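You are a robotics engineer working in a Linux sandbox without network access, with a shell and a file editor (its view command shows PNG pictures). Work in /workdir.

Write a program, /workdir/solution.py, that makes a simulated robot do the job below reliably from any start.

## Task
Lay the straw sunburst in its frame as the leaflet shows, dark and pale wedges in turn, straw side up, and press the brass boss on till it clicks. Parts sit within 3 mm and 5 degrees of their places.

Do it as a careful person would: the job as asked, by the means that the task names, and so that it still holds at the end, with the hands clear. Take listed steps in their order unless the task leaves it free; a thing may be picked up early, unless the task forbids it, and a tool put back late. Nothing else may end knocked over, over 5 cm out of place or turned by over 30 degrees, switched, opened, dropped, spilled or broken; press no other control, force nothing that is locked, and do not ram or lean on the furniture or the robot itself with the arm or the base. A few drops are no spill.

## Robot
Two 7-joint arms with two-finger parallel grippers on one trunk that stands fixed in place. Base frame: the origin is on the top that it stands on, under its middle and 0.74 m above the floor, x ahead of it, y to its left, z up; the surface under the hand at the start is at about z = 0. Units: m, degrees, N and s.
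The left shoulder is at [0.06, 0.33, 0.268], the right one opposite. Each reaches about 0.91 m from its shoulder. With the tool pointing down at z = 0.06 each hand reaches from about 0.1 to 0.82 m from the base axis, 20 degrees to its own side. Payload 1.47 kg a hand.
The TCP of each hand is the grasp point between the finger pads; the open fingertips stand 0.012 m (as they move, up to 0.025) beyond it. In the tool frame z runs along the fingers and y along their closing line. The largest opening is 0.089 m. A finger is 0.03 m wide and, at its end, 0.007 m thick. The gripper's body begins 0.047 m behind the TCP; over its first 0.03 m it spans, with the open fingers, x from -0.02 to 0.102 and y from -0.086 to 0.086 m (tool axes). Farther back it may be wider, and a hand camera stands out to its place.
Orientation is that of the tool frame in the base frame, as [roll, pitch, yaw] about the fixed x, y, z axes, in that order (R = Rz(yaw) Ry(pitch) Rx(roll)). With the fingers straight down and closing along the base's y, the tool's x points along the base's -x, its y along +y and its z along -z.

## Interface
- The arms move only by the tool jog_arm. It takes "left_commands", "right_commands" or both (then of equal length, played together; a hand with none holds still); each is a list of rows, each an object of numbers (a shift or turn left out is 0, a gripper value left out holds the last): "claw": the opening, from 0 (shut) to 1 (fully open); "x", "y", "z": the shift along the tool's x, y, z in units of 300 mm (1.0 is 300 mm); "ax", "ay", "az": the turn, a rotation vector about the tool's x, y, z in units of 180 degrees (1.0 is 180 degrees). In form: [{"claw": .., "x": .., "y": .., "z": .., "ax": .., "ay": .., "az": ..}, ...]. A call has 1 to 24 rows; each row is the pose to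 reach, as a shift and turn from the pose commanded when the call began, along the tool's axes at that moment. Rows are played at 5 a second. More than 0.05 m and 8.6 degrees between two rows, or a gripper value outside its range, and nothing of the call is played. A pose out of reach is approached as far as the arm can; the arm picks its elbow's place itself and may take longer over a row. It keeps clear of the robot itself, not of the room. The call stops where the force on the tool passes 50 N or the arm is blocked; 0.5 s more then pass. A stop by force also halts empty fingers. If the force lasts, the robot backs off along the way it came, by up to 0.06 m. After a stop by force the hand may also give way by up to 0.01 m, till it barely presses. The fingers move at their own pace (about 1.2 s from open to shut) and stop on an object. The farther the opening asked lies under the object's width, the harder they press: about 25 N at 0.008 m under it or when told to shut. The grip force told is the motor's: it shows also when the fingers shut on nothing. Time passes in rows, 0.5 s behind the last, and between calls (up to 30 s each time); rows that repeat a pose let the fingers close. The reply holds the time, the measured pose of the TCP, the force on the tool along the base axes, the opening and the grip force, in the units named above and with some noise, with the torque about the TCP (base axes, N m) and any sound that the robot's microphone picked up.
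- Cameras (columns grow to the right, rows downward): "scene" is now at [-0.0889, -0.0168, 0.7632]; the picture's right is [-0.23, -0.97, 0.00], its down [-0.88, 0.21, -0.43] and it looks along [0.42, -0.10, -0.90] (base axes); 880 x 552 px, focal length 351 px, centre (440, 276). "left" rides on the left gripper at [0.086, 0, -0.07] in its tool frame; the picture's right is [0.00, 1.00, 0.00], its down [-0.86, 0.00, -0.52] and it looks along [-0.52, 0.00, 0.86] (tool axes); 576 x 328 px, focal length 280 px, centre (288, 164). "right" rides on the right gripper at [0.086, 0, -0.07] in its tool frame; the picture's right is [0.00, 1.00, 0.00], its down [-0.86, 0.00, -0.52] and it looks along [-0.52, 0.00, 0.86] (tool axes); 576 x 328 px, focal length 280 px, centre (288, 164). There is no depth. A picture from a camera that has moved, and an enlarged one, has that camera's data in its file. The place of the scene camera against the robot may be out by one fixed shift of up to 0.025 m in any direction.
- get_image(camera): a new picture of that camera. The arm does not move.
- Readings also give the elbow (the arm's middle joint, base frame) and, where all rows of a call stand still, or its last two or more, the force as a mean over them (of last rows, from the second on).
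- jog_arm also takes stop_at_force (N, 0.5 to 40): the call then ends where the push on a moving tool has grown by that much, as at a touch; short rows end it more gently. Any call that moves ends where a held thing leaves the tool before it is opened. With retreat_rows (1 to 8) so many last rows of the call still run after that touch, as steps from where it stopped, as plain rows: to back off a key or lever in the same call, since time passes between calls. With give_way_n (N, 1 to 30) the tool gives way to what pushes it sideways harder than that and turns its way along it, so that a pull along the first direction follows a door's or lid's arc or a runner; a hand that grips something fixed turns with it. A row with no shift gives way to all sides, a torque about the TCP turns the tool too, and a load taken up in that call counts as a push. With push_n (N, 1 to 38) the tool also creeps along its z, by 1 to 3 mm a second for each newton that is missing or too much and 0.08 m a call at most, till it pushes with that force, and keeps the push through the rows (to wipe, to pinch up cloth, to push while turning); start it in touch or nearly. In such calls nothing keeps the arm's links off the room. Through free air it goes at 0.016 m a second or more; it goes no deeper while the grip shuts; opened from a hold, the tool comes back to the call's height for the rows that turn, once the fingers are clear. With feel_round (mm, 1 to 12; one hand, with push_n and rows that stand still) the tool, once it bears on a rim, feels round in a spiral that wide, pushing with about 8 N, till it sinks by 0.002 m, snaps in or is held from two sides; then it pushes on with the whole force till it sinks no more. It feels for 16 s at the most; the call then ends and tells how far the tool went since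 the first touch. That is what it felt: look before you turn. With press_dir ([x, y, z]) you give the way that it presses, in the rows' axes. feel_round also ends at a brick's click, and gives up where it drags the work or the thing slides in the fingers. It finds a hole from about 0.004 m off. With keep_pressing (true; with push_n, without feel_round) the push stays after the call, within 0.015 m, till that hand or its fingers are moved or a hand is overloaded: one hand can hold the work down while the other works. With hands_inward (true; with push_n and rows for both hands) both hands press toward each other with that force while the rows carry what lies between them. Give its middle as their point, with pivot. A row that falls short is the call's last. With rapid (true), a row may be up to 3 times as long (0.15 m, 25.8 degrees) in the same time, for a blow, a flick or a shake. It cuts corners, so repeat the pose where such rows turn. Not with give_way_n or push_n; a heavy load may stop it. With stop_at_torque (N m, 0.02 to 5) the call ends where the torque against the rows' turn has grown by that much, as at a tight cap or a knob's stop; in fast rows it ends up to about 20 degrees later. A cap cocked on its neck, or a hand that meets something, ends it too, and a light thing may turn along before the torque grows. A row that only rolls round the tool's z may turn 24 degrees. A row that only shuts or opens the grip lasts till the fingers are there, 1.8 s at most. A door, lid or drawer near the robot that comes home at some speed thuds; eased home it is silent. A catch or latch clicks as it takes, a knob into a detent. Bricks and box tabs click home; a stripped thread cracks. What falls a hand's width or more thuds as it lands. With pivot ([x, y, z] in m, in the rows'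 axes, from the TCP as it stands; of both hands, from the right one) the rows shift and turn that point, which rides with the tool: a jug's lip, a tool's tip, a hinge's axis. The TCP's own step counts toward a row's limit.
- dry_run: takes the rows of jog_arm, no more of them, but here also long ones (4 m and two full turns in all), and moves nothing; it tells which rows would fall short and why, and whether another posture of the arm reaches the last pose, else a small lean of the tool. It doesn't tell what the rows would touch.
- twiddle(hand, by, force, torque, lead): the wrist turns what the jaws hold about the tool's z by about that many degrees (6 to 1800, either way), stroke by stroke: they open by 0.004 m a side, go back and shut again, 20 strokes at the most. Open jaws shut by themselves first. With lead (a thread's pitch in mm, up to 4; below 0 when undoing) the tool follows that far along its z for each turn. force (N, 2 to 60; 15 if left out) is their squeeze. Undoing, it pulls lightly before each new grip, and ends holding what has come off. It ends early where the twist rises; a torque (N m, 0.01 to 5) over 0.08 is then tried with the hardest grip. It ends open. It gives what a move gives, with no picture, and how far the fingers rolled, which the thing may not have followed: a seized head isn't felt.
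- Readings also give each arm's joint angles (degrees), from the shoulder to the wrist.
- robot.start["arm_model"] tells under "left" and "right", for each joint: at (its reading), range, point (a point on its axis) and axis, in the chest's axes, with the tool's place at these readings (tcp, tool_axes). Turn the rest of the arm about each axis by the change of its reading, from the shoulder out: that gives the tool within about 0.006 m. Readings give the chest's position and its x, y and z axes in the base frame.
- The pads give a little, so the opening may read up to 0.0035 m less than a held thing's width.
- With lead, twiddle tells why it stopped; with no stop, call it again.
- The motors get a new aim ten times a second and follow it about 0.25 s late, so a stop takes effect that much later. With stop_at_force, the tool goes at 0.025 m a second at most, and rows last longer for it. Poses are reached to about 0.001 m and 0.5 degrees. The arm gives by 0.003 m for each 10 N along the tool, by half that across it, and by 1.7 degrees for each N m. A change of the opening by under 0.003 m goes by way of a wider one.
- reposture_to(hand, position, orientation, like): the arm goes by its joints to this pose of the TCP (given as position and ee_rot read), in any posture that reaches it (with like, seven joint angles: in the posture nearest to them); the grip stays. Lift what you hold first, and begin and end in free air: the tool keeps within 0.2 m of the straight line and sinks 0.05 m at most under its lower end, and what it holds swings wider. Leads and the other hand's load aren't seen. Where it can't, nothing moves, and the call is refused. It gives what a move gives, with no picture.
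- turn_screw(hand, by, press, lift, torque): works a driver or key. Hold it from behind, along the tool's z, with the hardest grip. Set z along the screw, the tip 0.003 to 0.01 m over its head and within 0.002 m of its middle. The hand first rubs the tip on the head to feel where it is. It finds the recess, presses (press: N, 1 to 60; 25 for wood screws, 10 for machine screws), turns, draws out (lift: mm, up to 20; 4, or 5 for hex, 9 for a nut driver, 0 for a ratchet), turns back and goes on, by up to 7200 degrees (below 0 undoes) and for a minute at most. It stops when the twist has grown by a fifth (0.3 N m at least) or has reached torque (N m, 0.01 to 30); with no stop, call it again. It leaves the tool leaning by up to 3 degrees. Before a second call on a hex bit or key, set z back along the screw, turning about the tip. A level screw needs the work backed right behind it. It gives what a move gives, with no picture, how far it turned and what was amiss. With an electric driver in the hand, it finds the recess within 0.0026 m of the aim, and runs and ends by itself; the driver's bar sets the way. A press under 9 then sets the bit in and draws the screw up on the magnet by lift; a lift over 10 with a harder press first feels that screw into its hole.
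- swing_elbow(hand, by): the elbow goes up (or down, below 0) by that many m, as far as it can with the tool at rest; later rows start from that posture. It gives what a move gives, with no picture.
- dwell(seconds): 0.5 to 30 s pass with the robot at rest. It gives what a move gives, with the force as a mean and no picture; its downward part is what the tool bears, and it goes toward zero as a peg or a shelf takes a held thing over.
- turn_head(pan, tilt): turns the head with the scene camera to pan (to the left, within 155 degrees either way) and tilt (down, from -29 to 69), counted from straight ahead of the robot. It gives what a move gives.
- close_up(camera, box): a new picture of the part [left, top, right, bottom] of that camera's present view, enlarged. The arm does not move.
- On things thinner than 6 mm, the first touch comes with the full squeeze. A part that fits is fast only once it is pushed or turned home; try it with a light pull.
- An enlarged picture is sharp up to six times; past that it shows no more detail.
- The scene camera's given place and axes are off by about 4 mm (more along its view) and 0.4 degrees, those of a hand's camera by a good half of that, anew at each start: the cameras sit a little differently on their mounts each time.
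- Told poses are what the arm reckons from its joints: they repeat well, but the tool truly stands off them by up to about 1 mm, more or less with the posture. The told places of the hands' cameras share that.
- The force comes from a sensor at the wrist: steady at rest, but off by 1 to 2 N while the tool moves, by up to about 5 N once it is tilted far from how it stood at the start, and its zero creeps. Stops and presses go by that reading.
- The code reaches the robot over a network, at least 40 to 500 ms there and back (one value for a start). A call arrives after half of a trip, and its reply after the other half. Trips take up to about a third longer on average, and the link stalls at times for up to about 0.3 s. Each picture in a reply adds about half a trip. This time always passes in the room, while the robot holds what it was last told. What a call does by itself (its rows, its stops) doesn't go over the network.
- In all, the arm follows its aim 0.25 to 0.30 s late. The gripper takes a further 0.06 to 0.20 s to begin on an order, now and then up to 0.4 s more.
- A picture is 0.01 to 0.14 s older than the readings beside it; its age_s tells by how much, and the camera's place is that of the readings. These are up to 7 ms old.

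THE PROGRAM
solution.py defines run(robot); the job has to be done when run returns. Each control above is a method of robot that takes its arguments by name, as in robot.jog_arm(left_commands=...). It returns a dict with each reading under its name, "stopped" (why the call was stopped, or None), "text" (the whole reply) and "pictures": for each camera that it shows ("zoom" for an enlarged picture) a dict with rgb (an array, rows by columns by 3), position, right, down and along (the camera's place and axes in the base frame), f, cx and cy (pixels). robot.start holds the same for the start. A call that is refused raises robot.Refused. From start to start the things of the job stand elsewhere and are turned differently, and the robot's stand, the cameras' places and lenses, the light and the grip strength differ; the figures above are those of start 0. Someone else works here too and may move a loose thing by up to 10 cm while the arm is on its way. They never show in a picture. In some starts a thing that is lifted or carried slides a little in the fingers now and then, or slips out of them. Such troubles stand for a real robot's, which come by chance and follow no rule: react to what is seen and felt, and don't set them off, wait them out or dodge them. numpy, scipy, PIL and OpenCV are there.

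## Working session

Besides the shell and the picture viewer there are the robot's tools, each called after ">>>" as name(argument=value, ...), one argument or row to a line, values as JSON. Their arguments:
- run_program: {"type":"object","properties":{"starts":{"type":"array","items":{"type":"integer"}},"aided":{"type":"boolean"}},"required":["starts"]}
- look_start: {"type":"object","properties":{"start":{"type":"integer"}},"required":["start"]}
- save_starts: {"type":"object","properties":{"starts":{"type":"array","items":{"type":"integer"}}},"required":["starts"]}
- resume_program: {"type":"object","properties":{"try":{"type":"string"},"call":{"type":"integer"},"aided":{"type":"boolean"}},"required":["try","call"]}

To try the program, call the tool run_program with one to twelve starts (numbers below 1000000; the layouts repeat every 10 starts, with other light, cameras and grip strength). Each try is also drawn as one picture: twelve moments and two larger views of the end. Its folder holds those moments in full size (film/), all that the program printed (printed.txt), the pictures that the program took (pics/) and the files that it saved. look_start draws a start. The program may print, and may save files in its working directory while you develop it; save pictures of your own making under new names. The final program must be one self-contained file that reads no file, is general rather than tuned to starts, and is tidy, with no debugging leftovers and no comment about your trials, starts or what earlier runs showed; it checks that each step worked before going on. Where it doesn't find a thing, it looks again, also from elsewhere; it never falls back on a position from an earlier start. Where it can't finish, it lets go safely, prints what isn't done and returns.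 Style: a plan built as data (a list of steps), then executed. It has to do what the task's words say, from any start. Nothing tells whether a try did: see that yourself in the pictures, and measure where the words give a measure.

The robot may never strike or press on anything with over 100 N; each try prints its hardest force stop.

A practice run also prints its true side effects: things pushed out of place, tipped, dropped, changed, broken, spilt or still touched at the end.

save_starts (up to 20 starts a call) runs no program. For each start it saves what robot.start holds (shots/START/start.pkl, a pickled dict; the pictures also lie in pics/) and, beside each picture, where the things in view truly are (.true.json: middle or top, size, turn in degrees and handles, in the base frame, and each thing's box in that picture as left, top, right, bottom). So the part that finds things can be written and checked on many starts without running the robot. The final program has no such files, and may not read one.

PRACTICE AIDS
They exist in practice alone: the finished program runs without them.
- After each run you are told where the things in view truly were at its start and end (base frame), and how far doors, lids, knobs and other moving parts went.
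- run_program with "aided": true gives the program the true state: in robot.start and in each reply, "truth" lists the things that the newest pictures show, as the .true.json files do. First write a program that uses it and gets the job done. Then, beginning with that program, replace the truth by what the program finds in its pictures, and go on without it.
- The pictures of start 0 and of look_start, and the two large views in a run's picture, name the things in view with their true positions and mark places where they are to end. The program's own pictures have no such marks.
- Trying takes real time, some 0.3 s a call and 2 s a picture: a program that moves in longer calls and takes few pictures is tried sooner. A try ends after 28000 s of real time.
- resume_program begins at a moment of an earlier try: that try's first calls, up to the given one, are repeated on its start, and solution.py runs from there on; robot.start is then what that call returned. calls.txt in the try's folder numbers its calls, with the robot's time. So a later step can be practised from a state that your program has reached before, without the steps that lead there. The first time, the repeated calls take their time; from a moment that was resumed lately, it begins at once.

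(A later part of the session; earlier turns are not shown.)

```bash
cd /workdir && cat src/e_arm.py src/f_grip.py
```

```text
# ---------------------------------------------------------------------------------------------
# The arms
# ---------------------------------------------------------------------------------------------

FULL_OPENING = 0.089
DOWN = np.diag([1.0, -1.0, -1.0, 1.0])
POLE = whole([prism(rectangle(-0.06, 0.09, -0.035, 0.035), 0.07, 0.13), prism(circle(0.055, 12), 0, 0.8)])
ARM_FOOT = prism(circle(0.066, 12), 0, 0.30)
TURNING_PLACES = [(x, y) for x in np.arange(0.25, 0.56, 0.05) for y in np.arange(-0.65, 0.66, 0.05)]


class Trouble(Exception):
    """Something didn't go as planned; the step may be tried again."""


class Impasse(Exception):
    """The job can't be finished."""


def hand_at(x, y, z, heading):
    """A tool pose with the fingers down and the camera standing out toward `heading`."""
    return pose(x, y, z, heading) @ DOWN


def raised(place, by):
    return pose(z=by) @ place


def at_height(place, z):
    return raised(place, z - place[2, 3])


def backed(tool, by):
    """A tool pose drawn back along the fingers."""
    return tool @ pose(z=-by)


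def finger_points(opening):
    """Points on the ends of both fingers, in the tool's axes."""
    layers = ((0.0, 0.0075), (0.008, 0.0075), (0.016, 0.012), (0.030, 0.014))
    return np.vstack([stacked(dotted(rectangle(-0.015, 0.015, opening / 2, opening / 2 + thick) * (1, s), 0.003),
                              tip_length(opening) - up) for up, thick in layers for s in (1, -1)])


def hand_points(opening):
    """Points on the whole hand with its camera and wrist, in the tool's axes."""
    knuckle, finger = max(0.06, 0.042 + opening / 2), opening / 2 + 0.012
    return np.vstack([stacked(dotted(rectangle(-0.016, 0.016, -finger, finger), 0.02), 0.025, -0.01),
                      stacked(dotted(rectangle(-0.022, 0.022, -knuckle, knuckle), 0.03), -0.047, -0.08),
                      stacked(dotted(rectangle(-0.022, 0.104, -0.05, 0.05), 0.03), -0.047, -0.08),
                      stacked(dotted(rectangle(-0.042, 0.104, -0.05, 0.05), 0.03), -0.09, -0.13),
                      stacked(circle(0.055, 12), -0.17, -0.21, -0.25, -0.30)])


def swept(a, b, turn):
    """Poses that lead straight from a to b while turning so far about the vertical."""
    count = int(abs(turn) // 80) + 1
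    lean = step_between(pose(yaw=turn) @ a, b) * (0, 0, 0, 1, 1, 1)
    poses = []
    for share in np.arange(1, count + 1) / count:
        place = pose(yaw=turn * share) @ a @ motion(lean * share)
        place[:3, 3] = a[:3, 3] + (b[:3, 3] - a[:3, 3]) * share
        poses.append(place)
    return poses


def in_steps(poses, pace):
    """The way through some poses, cut into rows of at most `pace` metres and 8 degrees."""
    way = []
    for a, b in zip(poses, poses[1:]):
        step = step_between(a, b)
        count = int(max(np.linalg.norm(step[:3]) / pace, np.linalg.norm(step[3:]) / 8.0)) + 1
        way += [a @ motion(step * k / count) for k in range(1, count + 1)]
    return way


class Arm:
    """One arm with its gripper and camera."""

    REST = hand_at(0.34, 0.0, 0.30, 0.0)
    PARKED, PARK_BEARING = hand_at(0.46, 0.0, 0.38, 0.0), 80.0

    def __init__(self, robot, side):
        self.robot, self.side, self.reading = robot, side, robot.start
        self.sign = 1 if side == "right" else -1
        self.base = pose(*np.add(robot.start["chest position"], robot.start["arm_model"][side]["point"][0])[:2])
        self.mount, self.frame = np.eye(4), None
        self.parked = self.clicked = False

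    def read(self, name):
        return np.array(self.reading[f"{self.side}_{name}"], float)

    @property
    def tool(self):
        place = np.eye(4)
        place[:3, :3] = Rotation.from_euler("xyz", self.read("ee_rot"), degrees=True).as_matrix()
        place[:3, 3] = self.read("position")
        return place

    @property
    def opening(self):
        return float(self.read("opening"))

    def look(self):
        data = self.robot.get_image(camera=self.side)["pictures"][self.side]
        return Picture(data, self.mount, self.tool, self.opening)

    # -- Planning

    def bearing(self, place):
        """The direction in which a pose lies from the arm's base."""
        x, y = place[:2, 3] - self.base[:2, 3]
        return np.degrees(np.arctan2(y, x))

    def twist(self, tool):
        """About the angle that the last joint has at a tool pose."""
        return wrapped(self.bearing(tool) - yaw_of(tool))

    def stretch(self, tool):
        """How far the wrist is from the arm's base at a tool pose."""
        return apart(backed(tool, 0.27), self.base)

    def may_reach(self, tool):
        """A quick guess, ahead of a dry run."""
        return 0.19 < self.stretch(tool) < 0.82 and abs(self.twist(tool)) < 168

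    def route(self, goal, points, obstacles, start=None):
        """Poses that take some points on the tool to a goal clear of obstacles, or None."""
        if start is None:
            start = self.tool
            wound = 360 * round((self.sign * self.read("joint angles")[6] - self.twist(start)) / 360)
        else:
            wound = 0
        turn = self.bearing(goal) - self.bearing(start) + self.twist(start) + wound - self.twist(goal)

        def margins(poses):
            cloud, wrist = carried_by_each(poses, points), [self.stretch(place) - 0.21 for place in poses]
            return np.array([wrist] + [room_for(cloud, [obstacle]) for obstacle in obstacles]).T

        def ways():
            yield swept(start, goal, turn)
            ends, height = np.array([start[:2, 3], goal[:2, 3]]), (start[2, 3] + goal[2, 3]) / 2
            for spot in sorted(TURNING_PLACES, key=lambda spot: np.linalg.norm(ends - spot, axis=1).sum()):
                before, after = start.copy(), goal.copy()
                before[:3, 3] = after[:3, 3] = (*spot, height)
                yield [before] + swept(before, after, turn) + [goal]

        needed = np.minimum(margins([start, goal]).min(0) - 0.003, 0.025)
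        return next((way for way in ways() if (margins(in_steps([start] + way, 0.03)) >= needed).all()), None)

    def can_follow(self, poses, opening):
        try:
            return "every row is in reach" in self.robot.dry_run(**self.rows(poses, opening))["text"]
        except self.robot.Refused:
            return False

    # -- Moving

    def rows(self, poses, opening):
        rows, turn = [], np.zeros(3)
        for target in poses:
            shift, short = np.split(step_between(self.tool, target), 2)
            turn = short + 360 * unit(short) * round((turn - short) @ unit(short) / 360)
            rows.append(dict(zip(("x", "y", "z", "ax", "ay", "az"), np.r_[shift / 0.3, turn / 180].tolist())))
            if opening is not None:
                rows[-1]["claw"] = float(np.clip(opening / FULL_OPENING, 0.0, 1.0))
        return {f"{self.side}_commands": rows}

    def play(self, poses, opening=None, **options):
        """Run through up to 24 poses; returns why the call was stopped, or None."""
        try:
            self.reading = self.robot.jog_arm(**self.rows(poses, opening), **options)
        except self.robot.Refused as refusal:
            raise Trouble(f"a move was refused ({refusal})") from refusal
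        self.clicked |= bool(re.search(r"^heard.*(snap|click)", self.reading["text"], re.MULTILINE))
        return self.reading["stopped"]

    def move(self, poses, opening=None, pace=0.04, **options):
        """Go through some poses, or raise Trouble."""
        way = in_steps([self.tool] + poses, pace)
        for first in range(0, len(way), 20):
            part = way[first:first + 20]
            stop = self.play(part, opening, **options)
            if stop or np.linalg.norm(self.tool[:3, 3] - part[-1][:3, 3]) > 0.006:
                raise Trouble(f"the {self.side} arm stopped short ({stop})")

    def settle(self, target):
        """Go to a pose close by, as exactly as the motors can."""
        for _ in range(3):
            self.move([target], pace=0.006)
            error = step_between(self.tool, target)
            if np.linalg.norm(error[:2]) < 0.0003 and abs(error[5]) < 0.25:
                return

    def feel_down(self, target, pace=0.001, force=3.0):
        """Go down toward a pose till something is touched; returns how far above it the tool ends."""
        way = in_steps([self.tool, target], pace)
        for first in range(0, len(way), 24):
            if self.play(way[first:first + 24], stop_at_force=force):
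                break
        return self.tool[2, 3] - target[2, 3]

    def set_opening(self, opening):
        self.play([self.tool] * 2, opening)

    def rest(self, parked=False):
        """Take up a plain posture high over the table: facing ahead, or parked out to the side."""
        target, posture = self.base @ self.REST, [0.0, -27.0, 0.0, 131.0, 0.0, 76.0, 0.0]
        if parked:
            target = self.base @ pose(yaw=-self.sign * self.PARK_BEARING) @ self.PARKED
            posture = [-self.PARK_BEARING, -8.0, 0.0, 97.0, 0.0, 90.0, 0.0]
        angles = Rotation.from_matrix(target[:3, :3]).as_euler("xyz", degrees=True)
        try:
            self.reading = self.robot.reposture_to(hand=self.side, position=target[:3, 3].tolist(),
                                                   orientation=angles.tolist(), like=posture)
        except self.robot.Refused as refusal:
            raise Trouble(f"the {self.side} arm can't take up a plain posture ({refusal})") from refusal
        self.parked = parked

    @property
    def askew(self):
        """Whether the elbow has drifted far to one side."""
        return np.abs(self.read("joint angles")[[2, 4]]).max() > 45.0


# ---------------------------------------------------------------------------------------------
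# Grips
# ---------------------------------------------------------------------------------------------

PAD_HALF = 0.015
LAY, TURN_OVER, SHIFT = "lay", "turn over", "shift"


@dataclass(eq=False)
class Grip:
    """A way to take a part: to lay it, to turn it over, or only to shift it to a better place.

    `tool` is the tool's pose in the part's axes and `span` the part's width across the fingers then;
    `held` is the part's pose in the tool's axes once the fingers have squared it.
    """
    purpose: str
    tool: np.ndarray
    span: float
    held: np.ndarray
    cost: float
    attitude: tuple


def tool_on(shape, lie, middle, heading, lean, height):
    """The pose of the tool whose fingertips straddle a lying part at some x, and the part's width there."""
    stance, edges = shape.lies[lie] @ pose(x=middle, yaw=heading), shape.solid.edges
    outline = carried(inverse(stance), np.linspace(edges[:, 0], edges[:, 1], 2400 // len(edges)).reshape(-1, 3))
    across = outline[np.abs(outline[:, 0]) <= PAD_HALF, 1]
    span, height = np.ptp(across), height + PAD_HALF * abs(np.sin(np.radians(lean)))
    stance = stance @ pose(y=(across.max() + across.min()) / 2, z=height)
    return stance @ motion([0, 0, 0, 0, lean, 0]) @ pose(z=tip_length(min(span, FULL_OPENING))) @ DOWN, span


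def deep_height(shape):
    """How high over a part's underside the fingertips are in a deep grip."""
    return max(0.0017, 0.4 * shape.finger_height)


@cache
def grips_for(shape, lie, purpose):
    """The grips on a lying part that serve a purpose, best first.

    A wedge tapers, so the pads pinch it with the edges nearer its wide end: `along` is how far from
    its centre of mass. To be turned over it is taken near its tip, which leaves room for the other hand.
    """
    rough = purpose == SHIFT
    if shape is BOSS:
        stances = [(0.0, heading, heading, 0.0) for heading in range(0, 360, 15)]
    else:
        last = -0.015 if purpose == TURN_OVER else min(shape.outline[1:3, 0].min() - 0.003, 0.021)
        stances = [(along - PAD_HALF, end + slant, end, abs(along) / 0.008 + abs(slant) / 15 + end / 120)
                   for along in np.arange(-0.024, last, 0.008 if rough else 0.004)
                   for end in (0, 180) for slant in ((0, 15, -15, 30, -30) if rough else [0])]
    deep = deep_height(shape) if lie <= UPSIDE_DOWN else 0.002
    depths = [(0, shape.finger_height if purpose == LAY else deep, 0.0)]
    if rough:
        depths += [(lean, deep, abs(lean) / 8) for lean in (8, -8, 16, -16, 24, -24)]
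        depths += [(0, shape.height - 0.0035, 2.0)]
    grips = []
    for (middle, heading, squared, cost), (lean, height, extra) in product(stances, depths):
        pinch_rise = max(0.0, -2 * PAD_HALF * np.sin(np.radians(lean)) * np.cos(np.radians(squared)))
        if shape is BOSS or height + pinch_rise < shape.height - 0.003:
            tool, span = tool_on(shape, lie, middle, heading, lean, height)
            held = inverse(tool_on(shape, lie, middle, squared, lean, height)[0])
            grips.append(Grip(purpose, tool, span, held, cost + extra, (heading, lean)))
    return sorted((grip for grip in grips if grip.span < FULL_OPENING - 0.010), key=lambda grip: grip.cost)


def finger_room(tool, opening, scene):
    """How far the fingers stay off those solids of a scene that stand higher than their tips."""
    points = carried(tool, finger_points(opening))
    lowest = points[:, 2].min()
    near = [(solid, place) for solid, place in scene
            if apart(place, tool) < 0.25 and carried(place, solid.corners)[:, 2].max() > lowest]
    return room_for(points, near) if near else np.inf


def opening_for(tool, span, scene):
    """The opening with which the fingers best go down round a part, and the least room they then have."""
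    choices = []
    for margin in (0.006, 0.004, 0.0025):
        opening = min(span + 2 * margin, FULL_OPENING)
        choices.append((opening, min(margin, finger_room(tool, opening, scene))))
        if choices[-1][1] >= margin:
            break
    return max(choices, key=lambda choice: choice[1])


def part_points(shape, place):
    """Points round the foot and the top of a part."""
    return carried(place, stacked(dotted(shape.outline, 0.01), 0.0, shape.height))


def fingertips_on(point, attitude):
    """The pose, at some attitude, in which the shut fingertips touch a point from above."""
    tips = carried(attitude, finger_points(0.0))
    return pose(*(point - tips[tips[:, 2] < tips[:, 2].min() + 0.0005].mean(0))) @ attitude
```

```bash
cd /workdir && sed -n 1,400p src/g_job.py
```

```text
# ---------------------------------------------------------------------------------------------
# The job
# ---------------------------------------------------------------------------------------------

HUB = "hub"                 # the boss's place, as a cell's number is a wedge's
LOOK_RISE = 0.07            # a part is looked at from this far above its grip
CARRY_HEIGHT = 0.042        # of a carried part's underside: just over the hub's pin
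RELEASE = 0.005             # the fingers open by this much to let go
HEAD_VIEWS = ((0, 64), (-15, 58), (15, 58), (-30, 64), (30, 64))
SEARCH_PLACES = [pose(x, y) for y in (-0.62, -0.42, -0.14, 0.14, 0.38) for x in (0.20, 0.48)]
SPARE_PLACES = [pose(x, y) for x in np.arange(0.14, 0.55, 0.02) for y in np.arange(-0.62, 0.39, 0.02)]
MEETING_PLACES = [pose(x, y, 0.16) for y in (0.08, 0.02, 0.14) for x in (0.34, 0.39)]


@dataclass
class Hold:
    """A part in a hand: the lie that it is to be put down in, its pose in the tool's axes, and the opening."""
    arm: Arm
    shape: object
    lie: int
    held: np.ndarray
    opening: float

    @property
    def place(self):
        return self.arm.tool @ self.held

    @property
    def bottom(self):
        return carried(self.place, self.shape.solid.corners)[:, 2].min()

    @property
    def points(self):
        return np.vstack([hand_points(self.opening), part_points(self.shape, self.held)])

    def tool_for(self, place):
        return place @ inverse(self.held)


@dataclass
class Choice:
    """How a part is to be taken."""
    arm: Arm
    grip: Grip
    tool: np.ndarray
    opening: float
    cost: float

    @property
    def view(self):
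        return backed(self.tool, LOOK_RISE)

    @property
    def in_view(self):
        away = step_between(self.arm.tool, self.view)
        return np.linalg.norm(away[:3]) < 0.025 and np.linalg.norm(away[3:]) < 20


class Job:
    """What is known of the table, and the steps that work on it."""

    def __init__(self, robot):
        self.robot = robot
        self.arms = [Arm(robot, "right"), Arm(robot, "left")]
        self.frame = self.leaflet = self.hold = None
        self.frame_in_scene = None      # the frame's pose as the scene camera has it
        self.loose = []                 # sightings of the parts that lie on the table
        self.lead = None                # where the part in work was last, if it has gone astray
        self.laid = {}                  # by cell, each laid wedge's pose in the frame's axes
        self.boss_on = False

    # -- What stands where

    def obstacles(self):
        """The tall things that the hands have to keep off."""
        scene = POLE + [(ARM_FOOT, arm.base) for arm in self.arms]
        if self.leaflet is not None:
            scene += [(LEAFLET, self.leaflet), (WALL, pose(*self.leaflet[:2, 3]))]
        return scene

    def panel(self):
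        """The frame with the wedges laid so far, in the frame's axes."""
        return whole(FRAME_SOLIDS) + [(shape_for(cell).solid, place) for cell, place in self.laid.items()]

    def low_things(self, arm, but=None):
        return moved(self.panel(), arm.frame) + [(part.shape.solid, part.place) for part in self.loose if part is not but]

    def hand_room(self, tool, opening, around):
        """How far the hand stays off the tall things, and its body off the table and what lies around."""
        local = hand_points(opening)
        body = carried(tool, local[local[:, 2] < -0.04])
        low = min(body[:, 2].min(), room_for(body, around)) if body[:, 2].min() < 0.06 else np.inf
        return min(low, room_for(carried(tool, local), self.obstacles()))

    def over_frame(self, point, margin=0.0):
        x, y, _ = carried(inverse(self.frame), point)
        return abs(x) < HALF_X + RIM_WIDTH + margin and abs(y) < HALF_Y + RIM_WIDTH + margin

    def on_open_table(self, point):
        """Whether a point is on the table, beside the frame and within a hand's reach."""
        near = any(apart(pose(*point), arm.base) < 0.8 for arm in self.arms)
        return near and point[0] > -0.12 and not self.over_frame(point)

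    def spare_places(self, arm, near):
        """Places close by where an arm could grip a part with ease, if nothing lay there."""
        return [spot for spot in SPARE_PLACES if 0.25 < apart(spot, arm.base) < 0.7 and apart(spot, near) < 0.35
                and not self.over_frame(spot[:3, 3], 0.03)]

    def seat_for(self, cell, arm, held, frame):
        """The pose that a part is to have. The boss is round, so it is turned to suit the arm."""
        if cell == HUB:
            return pose(*frame[:2, 3], frame[2, 3] + HUB_TOP, arm.bearing(frame) - yaw_of(inverse(held)))
        return frame @ seat_of(cell)

    def left_at(self, shape, place):
        """Remember where a part was left. Unless it lies plainly on the table, it will have to be traced."""
        if place[2, 2] > 0.98 and place[2, 3] < 0.005 and self.on_open_table(place[:3, 3]):
            self.lead = None
            self.loose.append(Sighting(shape, pose(*place[:2, 3], 0.0, yaw_of(place)), 0.003))
        else:
            self.lead = place

    # -- Getting about

    def way_to(self, arm, goal, opening=None):
        """The poses that take a hand, with what it may hold, to a goal; or None."""
        laden = self.hold and self.hold.arm is arm
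        points = self.hold.points if laden else hand_points(max(arm.opening, opening or 0.0))
        return arm.route(goal, points, self.obstacles())

    def can_travel(self, arm, goal, *onward):
        way = self.way_to(arm, goal)
        return way is not None and arm.can_follow(way + list(onward), None)

    def travel(self, arm, goal, opening=None):
        way = self.way_to(arm, goal, opening)
        if way is None:
            raise Trouble(f"the {arm.side} hand has no clear way")
        if self.hold and self.hold.arm is arm: dev_drop(self, arm, way)  # DEV
        arm.move(way, opening, pace=0.03 if self.hold else 0.045)

    def straighten(self, arm, parked=False):
        """Bring an arm to a plain posture."""
        if not arm.parked:
            try:
                self.travel(arm, arm.base @ arm.REST)
            except Trouble:
                arm.move([at_height(arm.tool, arm.REST[2, 3])])
        arm.rest(parked)

    def park(self, but=None):
        """Swing the arms out to their sides."""
        for arm in reversed(self.arms):
            if arm is not but and not arm.parked:
                self.straighten(arm, parked=True)

    def use(self, arm):
        self.park(but=arm)
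        if arm.parked or arm.askew:
            self.straighten(arm)

    def arms_for(self, place):
        """Both arms, the better one for a place first. The right one is nearer the frame."""
        return sorted(self.arms, key=lambda arm: apart(arm.base, place) - 0.12 * arm.sign)

    # -- Looking

    def scene_picture(self):
        return Picture(self.robot.get_image(camera="scene")["pictures"]["scene"])

    def overviews(self):
        """Pictures of the whole table from all three cameras, with the arms out of the way."""
        self.park()
        picture = self.scene_picture()
        picture.camera = self.frame @ inverse(self.frame_in_scene) @ picture.camera
        yield picture
        for arm in self.arms:
            yield arm.look()

    def look_at(self, place, height=0.20, twists=(0, 90, -90, 135, -135)):
        """A picture of a place from the better hand's camera."""
        arm = self.arms_for(place)[0]
        self.use(arm)
        distance = np.clip(apart(arm.base, place), 0.26, 0.68)
        for back, aside, twist in product((0.0, 0.05, 0.10, 0.15), (0, 20, -20, 40, -40), twists):
            view = arm.base @ pose(yaw=arm.bearing(place) + aside) @ hand_at(distance - back, 0, height, twist)
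            if (arm.may_reach(view) and room_for(carried(view, hand_points(FULL_OPENING)), self.obstacles()) > 0.025
                    and self.can_travel(arm, view)):
                self.travel(arm, view, FULL_OPENING)
                return arm.look()
        raise Trouble("a place can't be looked at")

    def look_round(self, place):
        """Pictures of a place from three sides."""
        side, pictures = 1 if self.arms_for(place)[0].twist(self.arms_for(place)[0].tool) < 0 else -1, []
        for twist in (90 * side, 0, -90 * side):
            with suppress(Trouble):
                pictures.append(self.look_at(place, 0.14, (twist, twist + 30, twist - 30)))
        return pictures or [self.look_at(place)]

    def note(self, picture):
        """Bring the list of loose parts up to date with a picture; returns the parts in it."""
        fixed = [(LEAFLET, self.leaflet)] + moved(self.panel(), self.frame)
        found = [part for shapes in (SHAPES, [BOSS]) for part in find_parts(picture, shapes, fixed, self.on_open_table)]
        kept = [old for old in self.loose if not is_gone(picture, old, fixed)
                and not any(new.overlaps(old) and new.doubt < max(old.doubt, 0.0012) for new in found)]
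        self.loose = kept + [new for new in found if not any(new.overlaps(old) for old in kept)]
        dev_stock(self, picture, found)  # DEV
        return found

    def search(self):
        """More and more pictures of the table."""
        yield from self.overviews()
        doubtful = sorted((part for part in self.loose if part.doubt > 0.0012), key=lambda part: -part.doubt)
        for place in SEARCH_PLACES + [part.place for part in doubtful]:
            with suppress(Trouble):
                yield self.look_at(place)

    def track_down(self, shape, lead, known):
        """A stray part near some place, or None. With `known`, the loose parts are taken to be where they were seen."""
        pictures, arm = self.look_round(lead), self.arms_for(lead)[0]
        scene = self.low_things(arm) if known else moved(self.panel(), arm.frame)
        dev_case(self, pictures, shape, lead, arm)  # DEV
        place = trace(pictures, shape, lead, scene)
        self.lead = place
        if place is None:
            return None
        part = Sighting(shape, place, 0.001, stray=True)
        self.loose = [other for other in self.loose if not part.overlaps(other) or place[2, 3] > 0.008]
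        return part

    def find(self, shape):
        """A part of some shape: the stray, if there is one, or else a loose one, searched for if need be."""
        if self.lead is not None and (stray := self.track_down(shape, self.lead, known=True)):
            return stray
        pictures = self.search()
        while not any(part.shape is shape for part in self.loose) and (picture := next(pictures, None)):
            self.note(picture)
        if parts := [part for part in self.loose if part.shape is shape]:
            return min(parts, key=lambda part: part.doubt)
        for lead in [self.frame] + SEARCH_PLACES:
            with suppress(Trouble):
                if stray := self.track_down(shape, lead, known=False):
                    return stray
        raise Impasse("the part isn't to be seen")

    def inspect(self, picture, part):
        """Measure a part in a picture from close by, wherever near its old place it is now."""
        found = self.note(picture)
        guesses = [(new.place, 0.55) for new in found if new.shape is part.shape and apart(new.place, part.place) < 0.15]
        if not any(new.overlaps(part) and new.doubt < 0.0015 for new in found):
            guesses.append((part.place, 0.8))
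        for guess, needed in sorted(guesses, key=lambda guess: apart(guess[0], part.place)):
            fit = fit_pose([picture], whole([part.shape.solid]), guess, moved(self.panel(), self.frame))
            dev('fit', fit.support, fit.count, mm(step_between(guess, fit.place)))  # DEV
            if fit.support > needed and fit.count > 15:
                seen = Sighting(part.shape, fit.place, 0.0005)
                self.loose = [other for other in self.loose if not other.overlaps(seen)] + [seen]
                return seen
        self.loose = [other for other in self.loose if other is not part]
        raise Trouble("it isn't where it was")

    def frame_in(self, picture, arm, rest):
        """The frame's pose as one picture of a hand camera shows it."""
        fit = fit_pose([picture], self.panel(), arm.frame, rest, (0.002, 0.002, 0.001, 0.05, 0.05, 0.5), (4, 3, 2))
        dev('frame', fit.support, fit.count, mm(step_between(arm.frame, fit.place)))  # DEV
        return fit.place if fit.support > 0.45 and fit.count > 60 and apart(fit.place, arm.frame) < 0.003 else arm.frame

    def measure_hold(self):
        """Measure how the part lies in the fingers; returns the frame's pose in the same picture."""
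        hold, arm = self.hold, self.hold.arm
        self.check_hold()
        picture, panel = arm.look(), moved(self.panel(), arm.frame)
        guess, body = hold.place, whole([hold.shape.solid])
        if hold.shape is BOSS:
            spread = (0.003, 0.001, 0.003, 0.2, 1.0, 1e-3)
        else:
            spread = (0.003, 0.001, 0.001, 0.2, 0.8, 3.0)
            guess = guess @ pose(x=(hold.opening - arm.opening) / hold.shape.taper)
        fit = fit_pose([picture], body, guess, panel, spread)
        if fit.support < 0.75:
            slides = [motion([x, 0, z, 0, pitch, 0]) for x in (0, 0.003, -0.003, 0.007, -0.007)
                      for z, pitch in ((0, 0), (-0.003, 0), (0, 6), (0, -6))]
            others = [fit_pose([picture], body, guess @ slide, panel, spread) for slide in slides]
            fit = max([fit] + [other for other in others if other.support > fit.support + 0.12
                               and step_between(guess, other.place)[2] < 0.001], key=lambda fit: fit.support)
        dev('held', fit.support, fit.count, mm(step_between(hold.place, fit.place)), 'tilt', tilt_of(fit.place), 'op', arm.opening * 1e3)  # DEV
        if fit.support < 0.55:
            raise Trouble("it can't be made out in the fingers")
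        hold.held, hold.opening = inverse(arm.tool) @ fit.place, arm.opening
        return self.frame_in(picture, arm, [(hold.shape.solid, fit.place)])

    # -- Taking a part

    def choices(self, arm, part, cell, purpose, tried):
        """The grips that an arm may have room and reach for, best first."""
        around, panel, choices = self.low_things(arm, but=part), moved(self.panel(), arm.frame), []
        for grip in grips_for(part.shape, lie_of(part.shape, part.place), purpose):
            tool = part.place @ grip.tool
            ends = [tool, self.seat_for(cell, arm, grip.held, arm.frame) @ grip.tool] if purpose == LAY else [tool]
            crowded = any(apart(tool, other.base) < 0.2 for other in self.arms if other is not arm)
            if crowded or not all(arm.may_reach(end) for end in ends):
                continue
            hand = self.hand_room(tool, grip.span + 0.012, around)
            if hand < 0.006 or carried(tool, finger_points(grip.span))[:, 2].min() < 0.0005:
                continue
            opening, room = opening_for(tool, grip.span, around)
            seat_room = finger_room(ends[1], grip.span + RELEASE, panel) if purpose == LAY else np.inf
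            if room < 0.0012 or seat_room < 0.0003:
                continue
            wants = [(0.004 - room) / 0.001, (0.002 - seat_room) / 0.001, (0.02 - hand) / 0.005,
                     (0.215 - arm.stretch(tool)) / 0.008, 2 * tried.count(grip)]
            wants += [(abs(arm.twist(end)) - 140) / 15 for end in ends]
            choices.append(Choice(arm, grip, tool, opening, grip.cost + np.maximum(wants, 0).sum()))
        # What one grip can't reach, most of the others at the same attitude can't either.
        ranks = Counter()
        for choice in sorted(choices, key=lambda choice: choice.cost):
            choice.cost += ranks[choice.grip.attitude]
            ranks[choice.grip.attitude] += 1
        return sorted(choices, key=lambda choice: choice.cost)[:20]

    def bears_out(self, choice, part, cell):
        """Whether a dry run finds that the hand can take a part and, if it is to, lay it."""
        arm, grip, hand = choice.arm, choice.grip, hand_points(choice.opening)
        way, lifted, onward = arm.route(choice.view, hand, self.obstacles()), raised(choice.tool, CARRY_HEIGHT), []
        if grip.purpose == LAY:
            seat = self.seat_for(cell, arm, grip.held, arm.frame)
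            points = np.vstack([hand, part_points(part.shape, grip.held)])
            onward = arm.route(at_height(seat, CARRY_HEIGHT) @ grip.tool, points, self.obstacles(), lifted)
            onward = onward and onward + [seat @ grip.tool]
        return way is not None and onward is not None and arm.can_follow(way + [choice.tool, lifted] + onward, choice.opening)

    def choose(self, part, cell, tried, before=None):
        """The best way to take a part, or None. An earlier choice is kept to if it is still good."""
        first = LAY if lie_of(part.shape, part.place) == UPRIGHT else TURN_OVER
        kinds = list(product((first, SHIFT), self.arms_for(part.place)))
        if before:
            kinds.sort(key=lambda kind: kind != (before.grip.purpose, before.arm))
        for purpose, arm in kinds:
            choices = self.choices(arm, part, cell, purpose, tried)
            if before:
                choices.sort(key=lambda choice: choice.cost - 2 * (choice.grip.attitude == before.grip.attitude))
            dev('choices', arm.side, purpose, len(choices))  # DEV
            for afresh in (False, True) if choices else ():
                if afresh:
                    self.straighten(arm)
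                elif arm.parked or not choices[0].in_view:
                    self.use(arm)
                for choice in choices:
                    if self.bears_out(choice, part, cell):
                        dev('chosen', purpose, choice.cost, choice.grip.attitude, 'grip', mm(step_between(DOWN, choice.grip.tool))[:3], 'open', (choice.opening - choice.grip.span) * 1e3, 'twist', arm.twist(choice.tool))  # DEV
                        return choice
                    dev('no', choice.cost, choice.grip.attitude)  # DEV
        return None

    def approach(self, part, cell, tried):
        """Bring a hand over a part; returns the part as seen from there, and the choice of grip if there is one."""
        choice = self.choose(part, cell, tried)
        for _ in range(0 if part.stray else 3):
            if choice:
                self.travel(choice.arm, choice.view, choice.opening)
            old, part = part, self.inspect(choice.arm.look() if choice else self.look_at(part.place, 0.14), part)
            choice = self.choose(part, cell, tried, choice if part.overlaps(old) else None)
            if not choice or choice.in_view:
                break
        if choice and not choice.in_view:
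            self.travel(choice.arm, choice.view, choice.opening)
        return part, choice

    def disturb(self, part):
        """Till it is known better, a part that is about to be touched counts as astray."""
        self.loose, self.lead = [other for other in self.loose if other is not part], part.place

    def take(self, part, choice):
        """Grip a part and lift it."""
        arm, grip = choice.arm, choice.grip
        arm.move([backed(choice.tool, 0.027)], choice.opening, pace=0.02)
        if abs(arm.opening - choice.opening) > 0.0015:
            arm.set_opening(choice.opening)
        arm.settle(backed(choice.tool, 0.025))
        self.disturb(part)
        if arm.feel_down(choice.tool, pace=0.003, force=4.0) > 0.0025:
            raise Trouble("the fingers met something on the way down")
        held = inverse(arm.tool) @ part.place
        arm.set_opening(0.0)
        dev('gripped', grip.span * 1e3, arm.opening * 1e3, mm(step_between(choice.tool, arm.tool)), arm.read('joint angles'))  # DEV
        if not (0.004 if grip.purpose == SHIFT else grip.span - 0.004) < arm.opening < grip.span + 0.004:
            arm.set_opening(choice.opening)
            raise Trouble("the fingers didn't get it")
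        # The pads have drawn the part to the middle between them.
        held = grip.held if grip.purpose == SHIFT else pose(y=(grip.held - held)[1, 3]) @ held
        self.hold, self.lead = Hold(arm, part.shape, lie_of(part.shape, part.place), held, arm.opening), None
        arm.move([raised(arm.tool, max(CARRY_HEIGHT - self.hold.bottom, 0.015))], pace=0.012)
        self.check_hold()

    def holds_on(self):
        return self.hold.arm.opening > max(0.004, self.hold.opening - 0.012)
```

```bash
cd /workdir && sed -n 401,800p src/g_job.py
```

```text
    def check_hold(self):
        if not self.holds_on():
            raise Trouble("it has left the fingers")

    # -- Moving a part that can't be laid as it lies

    def drag(self, part):
        """Slide a part that no grip has room for, with the shut fingertips on its top."""
        arm = self.arms_for(part.place)[0]
        self.use(arm)
        around, spots = self.low_things(arm, but=part), self.spare_places(arm, part.place)
        middle = carried(part.place, (0, 0, part.shape.height / 2))
        depth = part.shape.solid.entry(carried(inverse(part.place), middle + (0, 0, 1)), -part.place[2:3, :3])[0]
        top = middle + (0, 0, 1 - depth[0])
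        shifts = np.array([np.r_[spot[:2, 3] - middle[:2], 0] for spot in spots])
        outline = part_points(part.shape, part.place)
        outline[:, 2] = outline[:, 2].min() + 0.004
        room = np.array([room_for(outline + share * shifts[:, None], around + self.obstacles())
                         for share in np.linspace(0, 1, 8)])
        merit = (np.minimum(room[-1], 0.025) + 3 * np.minimum(room.min(0) - np.minimum(room[0], 0.003), 0)
                 - 0.08 * np.linalg.norm(shifts, axis=1))
        for shift, lean, twist in product(shifts[np.argsort(-merit)[:4]], (0, 12, 20, 28), (0, 90, -90, 45, -45, 135, -135)):
            tool = fingertips_on(top, pose(yaw=arm.bearing(part.place)) @ motion([0, 0, 0, 0, lean, 0]) @ hand_at(0, 0, 0, twist))
            way = list(takewhile(lambda step: arm.may_reach(step) and finger_room(step, 0.0, around) > 0.001
                                 and self.hand_room(step, 0.0, around) > 0.008,
                                 [tool] + in_steps([tool, pose(*shift) @ tool], 0.005)))
            if len(way) > 3 and self.can_travel(arm, raised(tool, LOOK_RISE), tool, way[-1]):
                break
        else:
            raise Trouble("no hand can get at it")
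        dev('drag', top * 1e3, shift * 1e3, len(way), lean, twist)  # DEV
        self.travel(arm, raised(tool, LOOK_RISE), 0.0)
        arm.set_opening(0.0)
        arm.move([raised(tool, 0.012)], pace=0.015)
        self.disturb(part)
        rise = arm.feel_down(raised(tool, -0.005)) - 0.005
        arm.move([raised(tool, rise - 0.0015)])
        arm.move([raised(way[-1], rise - 0.0015)], pace=0.005, stop_at_force=10.0)
        dev('dragged', rise * 1e3, arm.read('contact_force'))  # DEV
        arm.move([raised(arm.tool, LOOK_RISE)], pace=0.015)
        self.left_at(part.shape, way[-1] @ inverse(tool) @ part.place)

    def turn_over(self):
        """Pass the held wedge to the other hand, which takes it from the straw side."""
        hold, giver = self.hold, self.hold.arm
        taker = next(arm for arm in self.arms if arm is not giver)
        middle = carried(inverse(hold.held), finger_points(hold.opening))[:, 0].max() + 0.004 + PAD_HALF
        options = []
        for spot, end, heading in product(MEETING_PLACES, (0, 180), (0, 180)):
            grip, span = tool_on(hold.shape, UPRIGHT, middle, end, 0, deep_height(hold.shape))
            take = spot @ motion([0, 0, 0, 90 * taker.sign, 0, 0]) @ pose(yaw=heading) @ DOWN
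            give = hold.tool_for(take @ inverse(grip))
            if give[2, 2] < 0.3:
                options.append((abs(giver.twist(give)) + abs(taker.twist(take)), grip, give, take))
        options.sort(key=lambda option: option[0] // 100)
        giver.move([at_height(giver.tool, MEETING_PLACES[0][2, 3])], pace=0.02)
        for _, grip, give, take in options:
            if self.can_travel(giver, give):
                break
        else:
            raise Trouble("the hands have nowhere to meet")
        dev('turn over', hold.lie, middle * 1e3, mm(step_between(np.eye(4), give)), mm(step_between(np.eye(4), take)))  # DEV
        self.travel(giver, give)
        self.check_hold()
        take, opening = hold.place @ grip, min(span + 0.016, FULL_OPENING)
        try:
            self.straighten(taker)
            self.travel(taker, backed(take, 0.07), opening)
            taker.set_opening(opening)
            taker.move([backed(take, 0.025)], pace=0.012)
            taker.move([take], pace=0.003, stop_at_force=4.0)
            taker.set_opening(0.0)
            dev('taken', span * 1e3, taker.opening * 1e3, taker.read('contact_force'), giver.read('joint angles'), taker.read('joint angles'))  # DEV
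            if taker.opening < span - 0.008:
                raise Trouble("the other hand didn't get it")
            self.hold = Hold(taker, hold.shape, UPRIGHT, inverse(grip), taker.opening)
        finally:
            free = taker if self.hold is hold else giver
            free.set_opening(min(max(free.opening, span) + 0.016, FULL_OPENING))
            free.move([backed(free.tool, 0.07)], pace=0.012)
            self.straighten(free, parked=True)

    def set_aside(self):
        """Put the held part down on a free patch of the table, turned so that it can be gripped from either end."""
        hold, arm = self.hold, self.hold.arm
        lying = inverse(hold.held @ hold.shape.lies[hold.lie])
        spots = np.array([pose(*spot[:2, 3], 0, arm.bearing(spot) + twist - yaw_of(lying)) @ lying
                          for spot in self.spare_places(arm, arm.tool) for twist in (65, -65, 115, -115)])
        points = np.vstack([finger_points(hold.opening + 0.02)[::12], part_points(hold.shape, hold.held)[::2]])
        things = self.low_things(arm)
        room = np.minimum(room_for(carried_by_each(spots, points) * (1, 1, 0) + (0, 0, 0.004), things),
                          room_for(carried_by_each(spots, hand_points(hold.opening)[::3]), self.obstacles()) - 0.01)
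        merit = np.minimum(room, 0.035) - 0.04 * np.linalg.norm(spots[:, :2, 3] - arm.tool[:2, 3], axis=1)
        for tool in spots[np.argsort(-merit)[:40]]:
            above = at_height(tool, max(arm.tool[2, 3], tool[2, 3] + CARRY_HEIGHT))
            if self.hand_room(tool, hold.opening, things) > 0.008 and self.can_travel(arm, above, tool):
                dev('aside', mm(step_between(np.eye(4), tool @ hold.held)))  # DEV
                self.travel(arm, above)
                arm.move([raised(tool, 0.02)], pace=0.02)
                return self.put_down()
        raise Trouble("there is no room to put it down")

    # -- Letting go

    def release(self):
        """Let go and rise clear; returns where the part was left."""
        hold, arm = self.hold, self.hold.arm
        self.hold, self.lead = None, hold.place
        arm.set_opening(min(max(arm.opening, hold.opening) + RELEASE, FULL_OPENING))
        arm.move([raised(arm.tool, 0.024)], pace=0.006)
        arm.move([raised(arm.tool, 0.035)], FULL_OPENING, pace=0.012)
        return self.lead

    def put_down(self):
        """Lower the held part where it is till it bears, and let go."""
        hold, arm = self.hold, self.hold.arm
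        left = arm.feel_down(raised(arm.tool, -hold.bottom - 0.004), pace=0.002)
        dev('put down', left * 1e3 - 4)  # DEV
        self.check_hold()
        self.left_at(hold.shape, self.release())

    def let_go(self):
        """Set a held part aside, if there is one, and get the hands clear of the table."""
        if self.hold:
            hold, arm = self.hold, self.hold.arm
            arm.set_opening(0.0)
            with suppress(Trouble):
                self.check_hold()
                arm.move([raised(arm.tool, max(CARRY_HEIGHT - hold.bottom, 0.0))], pace=0.01)
                self.set_aside()
            if self.hold and self.holds_on():
                self.put_down()
            elif self.hold:
                dev('fallen', mm(step_between(np.eye(4), hold.place)))  # DEV
                self.hold, self.lead = None, hold.place
        for arm in self.arms:
            if arm.tool[2, 3] < 0.09:
                arm.move([at_height(arm.tool, 0.09)], pace=0.015)

    def retry(self, name, attempt, times=14):
        """Repeat an attempt till it tells that it is done."""
        for _ in range(times):
            try:
                self.let_go()
                if attempt():
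                    return
            except Trouble as trouble:
                print(f"{name}: {trouble}.")
                dev('TROUBLE', trouble)  # DEV
        raise Impasse("all attempts failed")

    # -- Laying a part

    def bring(self, part, cell, tried):
        """Bring a part over its place; tells whether it is there, or has only been put where it is easier to take."""
        dev('part', part.shape.name, mm(step_between(np.eye(4), part.place)), part.doubt * 1e3)  # DEV
        part, choice = self.approach(part, cell, tried)
        if not choice:
            self.drag(part)
            return False
        arm, grip = choice.arm, choice.grip
        tried.append(grip)
        self.take(part, choice)
        if grip.purpose == LAY:
            self.travel(arm, self.hold.tool_for(at_height(self.seat_for(cell, arm, grip.held, arm.frame), CARRY_HEIGHT)))
            return True
        if grip.purpose == TURN_OVER:
            self.turn_over()
        self.set_aside()
        return False

    def line_up(self, cell, frame, height, outward=0.0):
        """The tool's pose that holds the part at some height over its seat."""
        hold = self.hold
        seat = self.seat_for(cell, hold.arm, hold.held, frame) @ pose(x=outward)
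        return hold.tool_for(raised(seat, height))

    def seat_wedge(self, cell):
        """Lower the held wedge past the hub and the rim into its cell."""
        hold, arm = self.hold, self.hold.arm
        over_hub, over_rim = HUB_TOP - FLOOR + 0.004, RIM_TOP - FLOOR + 0.004
        for nudge in (-0.0003, -0.0010, 0.0003):
            frame = self.measure_hold()
            seated = self.line_up(cell, frame, 0.0)
            if tilt_of(seated) > 6 or finger_room(seated, hold.opening + 0.003, moved(self.panel(), frame)) < -0.0005:
                raise Trouble("it has slid too far in the fingers")
            arm.settle(self.line_up(cell, frame, over_hub, 0.0012))
            left = arm.feel_down(self.line_up(cell, frame, over_rim, 0.0012), pace=0.002)
            if left < 0.002:
                for _ in range(3):
                    frame = self.measure_hold()
                    target = self.line_up(cell, frame, over_rim, nudge)
                    step = step_between(arm.tool, target)
                    arm.settle(target)
                    if np.linalg.norm(step[:2]) < 0.0025 and np.linalg.norm(step[3:]) < 1.5:
                        break
                left = arm.feel_down(self.line_up(cell, frame, -0.003, nudge)) - 0.003
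            else:
                left += over_rim
            dev('down', left * 1e3, mm(step_between(self.line_up(cell, frame, 0, nudge), arm.tool)), arm.read('joint angles'))  # DEV
            if left < 0.002:
                return
            arm.move([self.line_up(cell, frame, over_hub + 0.004, 0.0006)], pace=0.005)
        raise Trouble("it doesn't go down into its cell")

    def accept(self, cell, place, frame):
        """Tell whether a wedge at some pose lies in its cell, and if so, count it as laid."""
        corners = shape_for(cell).solid.corners
        off = carried(inverse(frame @ seat_of(cell)) @ place, corners) - corners
        dev('off seat', cell, np.abs(off).max(0) * 1e3)  # DEV
        if (np.abs(off) > (0.0025, 0.002, 0.0015)).any():
            return False
        self.laid[cell], self.lead = inverse(frame) @ place, None
        return True

    def check_wedge(self, cell, arm):
        """Look whether the wedge that was just let go lies in its cell."""
        picture, body = arm.look(), whole([shape_for(cell).solid])
        frame = self.frame_in(picture, arm, moved(body, arm.frame @ seat_of(cell)))
        fit = fit_pose([picture], body, frame @ seat_of(cell), moved(self.panel(), frame),
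                       (0.003, 0.003, 1e-6, 1e-3, 1e-3, 3.0), (5, 3, 2))
        dev('seated', cell, fit.support, fit.count, mm(step_between(frame @ seat_of(cell), fit.place)))  # DEV
        return fit.support > 0.65 and fit.count > 20 and self.accept(cell, fit.place, frame)

    def seat_boss(self):
        """Lower the held boss onto the hub's pin."""
        hold, arm = self.hold, self.hold.arm
        for each in self.arms:
            each.clicked = False
        for _ in range(3):
            for _ in range(2):
                frame = self.measure_hold()
                arm.settle(self.line_up(HUB, frame, PIN_TOP - HUB_TOP + 0.003))
            left = arm.feel_down(self.line_up(HUB, frame, 0.0))
            dev('boss down', left * 1e3)  # DEV
            if left > 0.003:
                arm.play([arm.tool] * 10, push_n=8, feel_round=2)
                dev('felt', arm.reading['stopped'], mm(step_between(self.line_up(HUB, frame, 0.0), arm.tool)))  # DEV
            frame = self.measure_hold()
            dev('boss at', mm(step_between(frame, hold.place)))  # DEV
            if hold.place[2, 3] - frame[2, 3] < HUB_TOP + 0.004 and apart(hold.place, frame) < 0.003:
                return
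            arm.move([raised(arm.tool, 0.006)], pace=0.003)
        raise Trouble("it doesn't go onto the pin")

    # -- The plan's steps

    def survey(self):
        """Find the frame and the leaflet."""
        self.park()
        for pan, tilt in HEAD_VIEWS:
            self.robot.turn_head(pan=pan, tilt=tilt)
            picture = self.scene_picture()
            self.frame_in_scene = find_frame(picture, lift=0.03)
            if self.frame_in_scene is not None:
                picture.camera = raised(picture.camera, -self.frame_in_scene[2, 3])
                leaflet = find_leaflet(picture)
                if leaflet is not None:
                    self.frame, self.leaflet = at_height(self.frame_in_scene, 0.0), at_height(leaflet, 0.0)
                    return
        raise Impasse("the frame or the leaflet isn't to be seen")

    def sight_in(self, index):
        """Look at the frame from all round with one hand, which also tells how its camera truly sits."""
        arm = self.arms[index]
        self.use(arm)
        for extra in (0.0, 0.03, 0.06):
            pictures, frame = [], None
            for twist, aside, height in ((-135, 0, 0.15), (-45, 0.03, 0.10), (45, -0.03, 0.10), (135, 0, 0.10)):
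                centre = pose(*(self.frame if frame is None else frame)[:2, 3], 0, arm.bearing(self.frame) + twist)
                self.travel(arm, centre @ hand_at(0.03, aside, height + extra, 0), FULL_OPENING)
                pictures.append(arm.look())
                frame = find_frame(pictures[-1]) if frame is None else frame
            if frame is not None:
                fit, mount = calibrate(pictures, whole(FRAME_SOLIDS), frame, np.eye(4))
                dev('calibrated', arm.side, fit.support, fit.count, mm(step_between(np.eye(4), fit.place)), mm(step_between(np.eye(4), mount)))  # DEV
                if fit.support > 0.6:
                    arm.frame, arm.mount = fit.place, mount
                    self.leaflet = fit.place @ inverse(self.frame) @ self.leaflet
                    self.frame = fit.place
                    return
        raise Impasse(f"the {arm.side} hand's camera can't make out the frame")

    def take_stock(self):
        for picture in self.overviews():
            self.note(picture)

    def lay(self, cell):
        tried = []

        def attempt():
            part = self.find(shape_for(cell))
            if part.stray and self.accept(cell, part.place, self.arms_for(part.place)[0].frame):
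                return True
            if not self.bring(part, cell, tried):
                return False
            arm = self.hold.arm
            self.seat_wedge(cell)
            self.release()
            return self.check_wedge(cell, arm)

        dev('=====', cell)  # DEV
        self.retry(f"The wedge for cell {cell}", attempt)

    def check_panel(self):
        """Look whether each cell still shows straw all over; one that doesn't is laid again."""
        pictures, frame = self.look_round(self.frame), self.arms_for(self.frame)[0].frame
        panel = moved(self.panel(), frame)
        shares = {cell: straw_share(pictures, shape_for(cell), frame @ place, panel) for cell, place in self.laid.items()}
        dev('shares', np.array(list(shares.values())))  # DEV
        for cell in [cell for cell, share in shares.items() if share < 0.85]:
            self.lead = frame @ self.laid.pop(cell)
            self.lay(cell)

    def set_boss(self):
        """Put the boss on the hub's pin."""
        tried = []

        def attempt():
            part = self.find(BOSS)
            on_pin = part.stray and np.linalg.norm(part.place[:3, 3] - raised(self.frame, HUB_TOP)[:3, 3]) < 0.002
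            if not on_pin:
                if not self.bring(part, HUB, tried):
                    return False
                self.seat_boss()
                self.release()
            self.lead, self.boss_on = None, True
            return True

        dev('===== boss')  # DEV
        self.retry("The boss", attempt)

    def press_boss(self):
        """Press on the boss with shut fingers till it clicks. If it doesn't, it is put on anew."""
        def attempt():
            if not self.boss_on:
                self.set_boss()
            arm = self.arms_for(self.frame)[0]
            self.use(arm)
            home = hand_at(*arm.frame[:2, 3], HUB_TOP + BOSS_HEIGHT + tip_length(0.0), arm.bearing(arm.frame))
            self.travel(arm, raised(home, 0.04))
            arm.set_opening(0.0)
            arm.move([raised(home, 0.012)], pace=0.01)
            left = arm.feel_down(raised(home, -0.003)) - 0.003
            for force in (15, 25, 38) if left > -0.002 else ():
                arm.play([arm.tool] * 10, push_n=force)
                dev('press', force, left * 1e3, mm(step_between(home, arm.tool)), [a.clicked for a in self.arms])  # DEV
                if any(each.clicked for each in self.arms) and arm.tool[2, 3] - home[2, 3] < 0.001:
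                    arm.move([raised(home, 0.04)], pace=0.01)
                    return True
            self.lead, self.boss_on = raised(self.frame, HUB_TOP), False
            raise Trouble("it hasn't clicked")

        self.retry("The boss", attempt, times=3)

    def clear_hands(self):
        self.let_go()
        self.park()


# The leaflet's steps 2 to 5: the dark wedges first, then the pale ones between them.
LEAFLET_STEPS = ((1, 15, 13, 11), (7, 9, 3, 5), (2, 0, 14, 12), (4, 6, 8, 10))

PLAN = [("find the frame and the leaflet", Job.survey),
        ("sight in the left hand", Job.sight_in, 1),
        ("sight in the right hand", Job.sight_in, 0),
        ("find the parts", Job.take_stock),
        *[(f"lay the {'dark' if cell % 2 else 'pale'} wedge of cell {cell}", Job.lay, cell)
          for cells in LEAFLET_STEPS for cell in cells],
        ("check the panel", Job.check_panel),
        ("put the boss on", Job.set_boss),
        ("press the boss till it clicks", Job.press_boss),
        ("clear the hands", Job.clear_hands)]


def run(robot):
    robot = Spy(robot)  # DEV
    job = Job(robot)
    for index, (_, step, *arguments) in enumerate(PLAN):
        if dev_step(job, index): continue  # DEV
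        try:
            step(job, *arguments)
        except (Trouble, Impasse) as trouble:
            with suppress(Trouble):
                job.clear_hands()
            dev_time()  # DEV
            print(f"Stopped: {trouble}. Not done: {'; '.join(name for name, *_ in PLAN[index:])}.")
            return
    dev_time()  # DEV
    print("The sunburst is laid and the boss has clicked home.")
```

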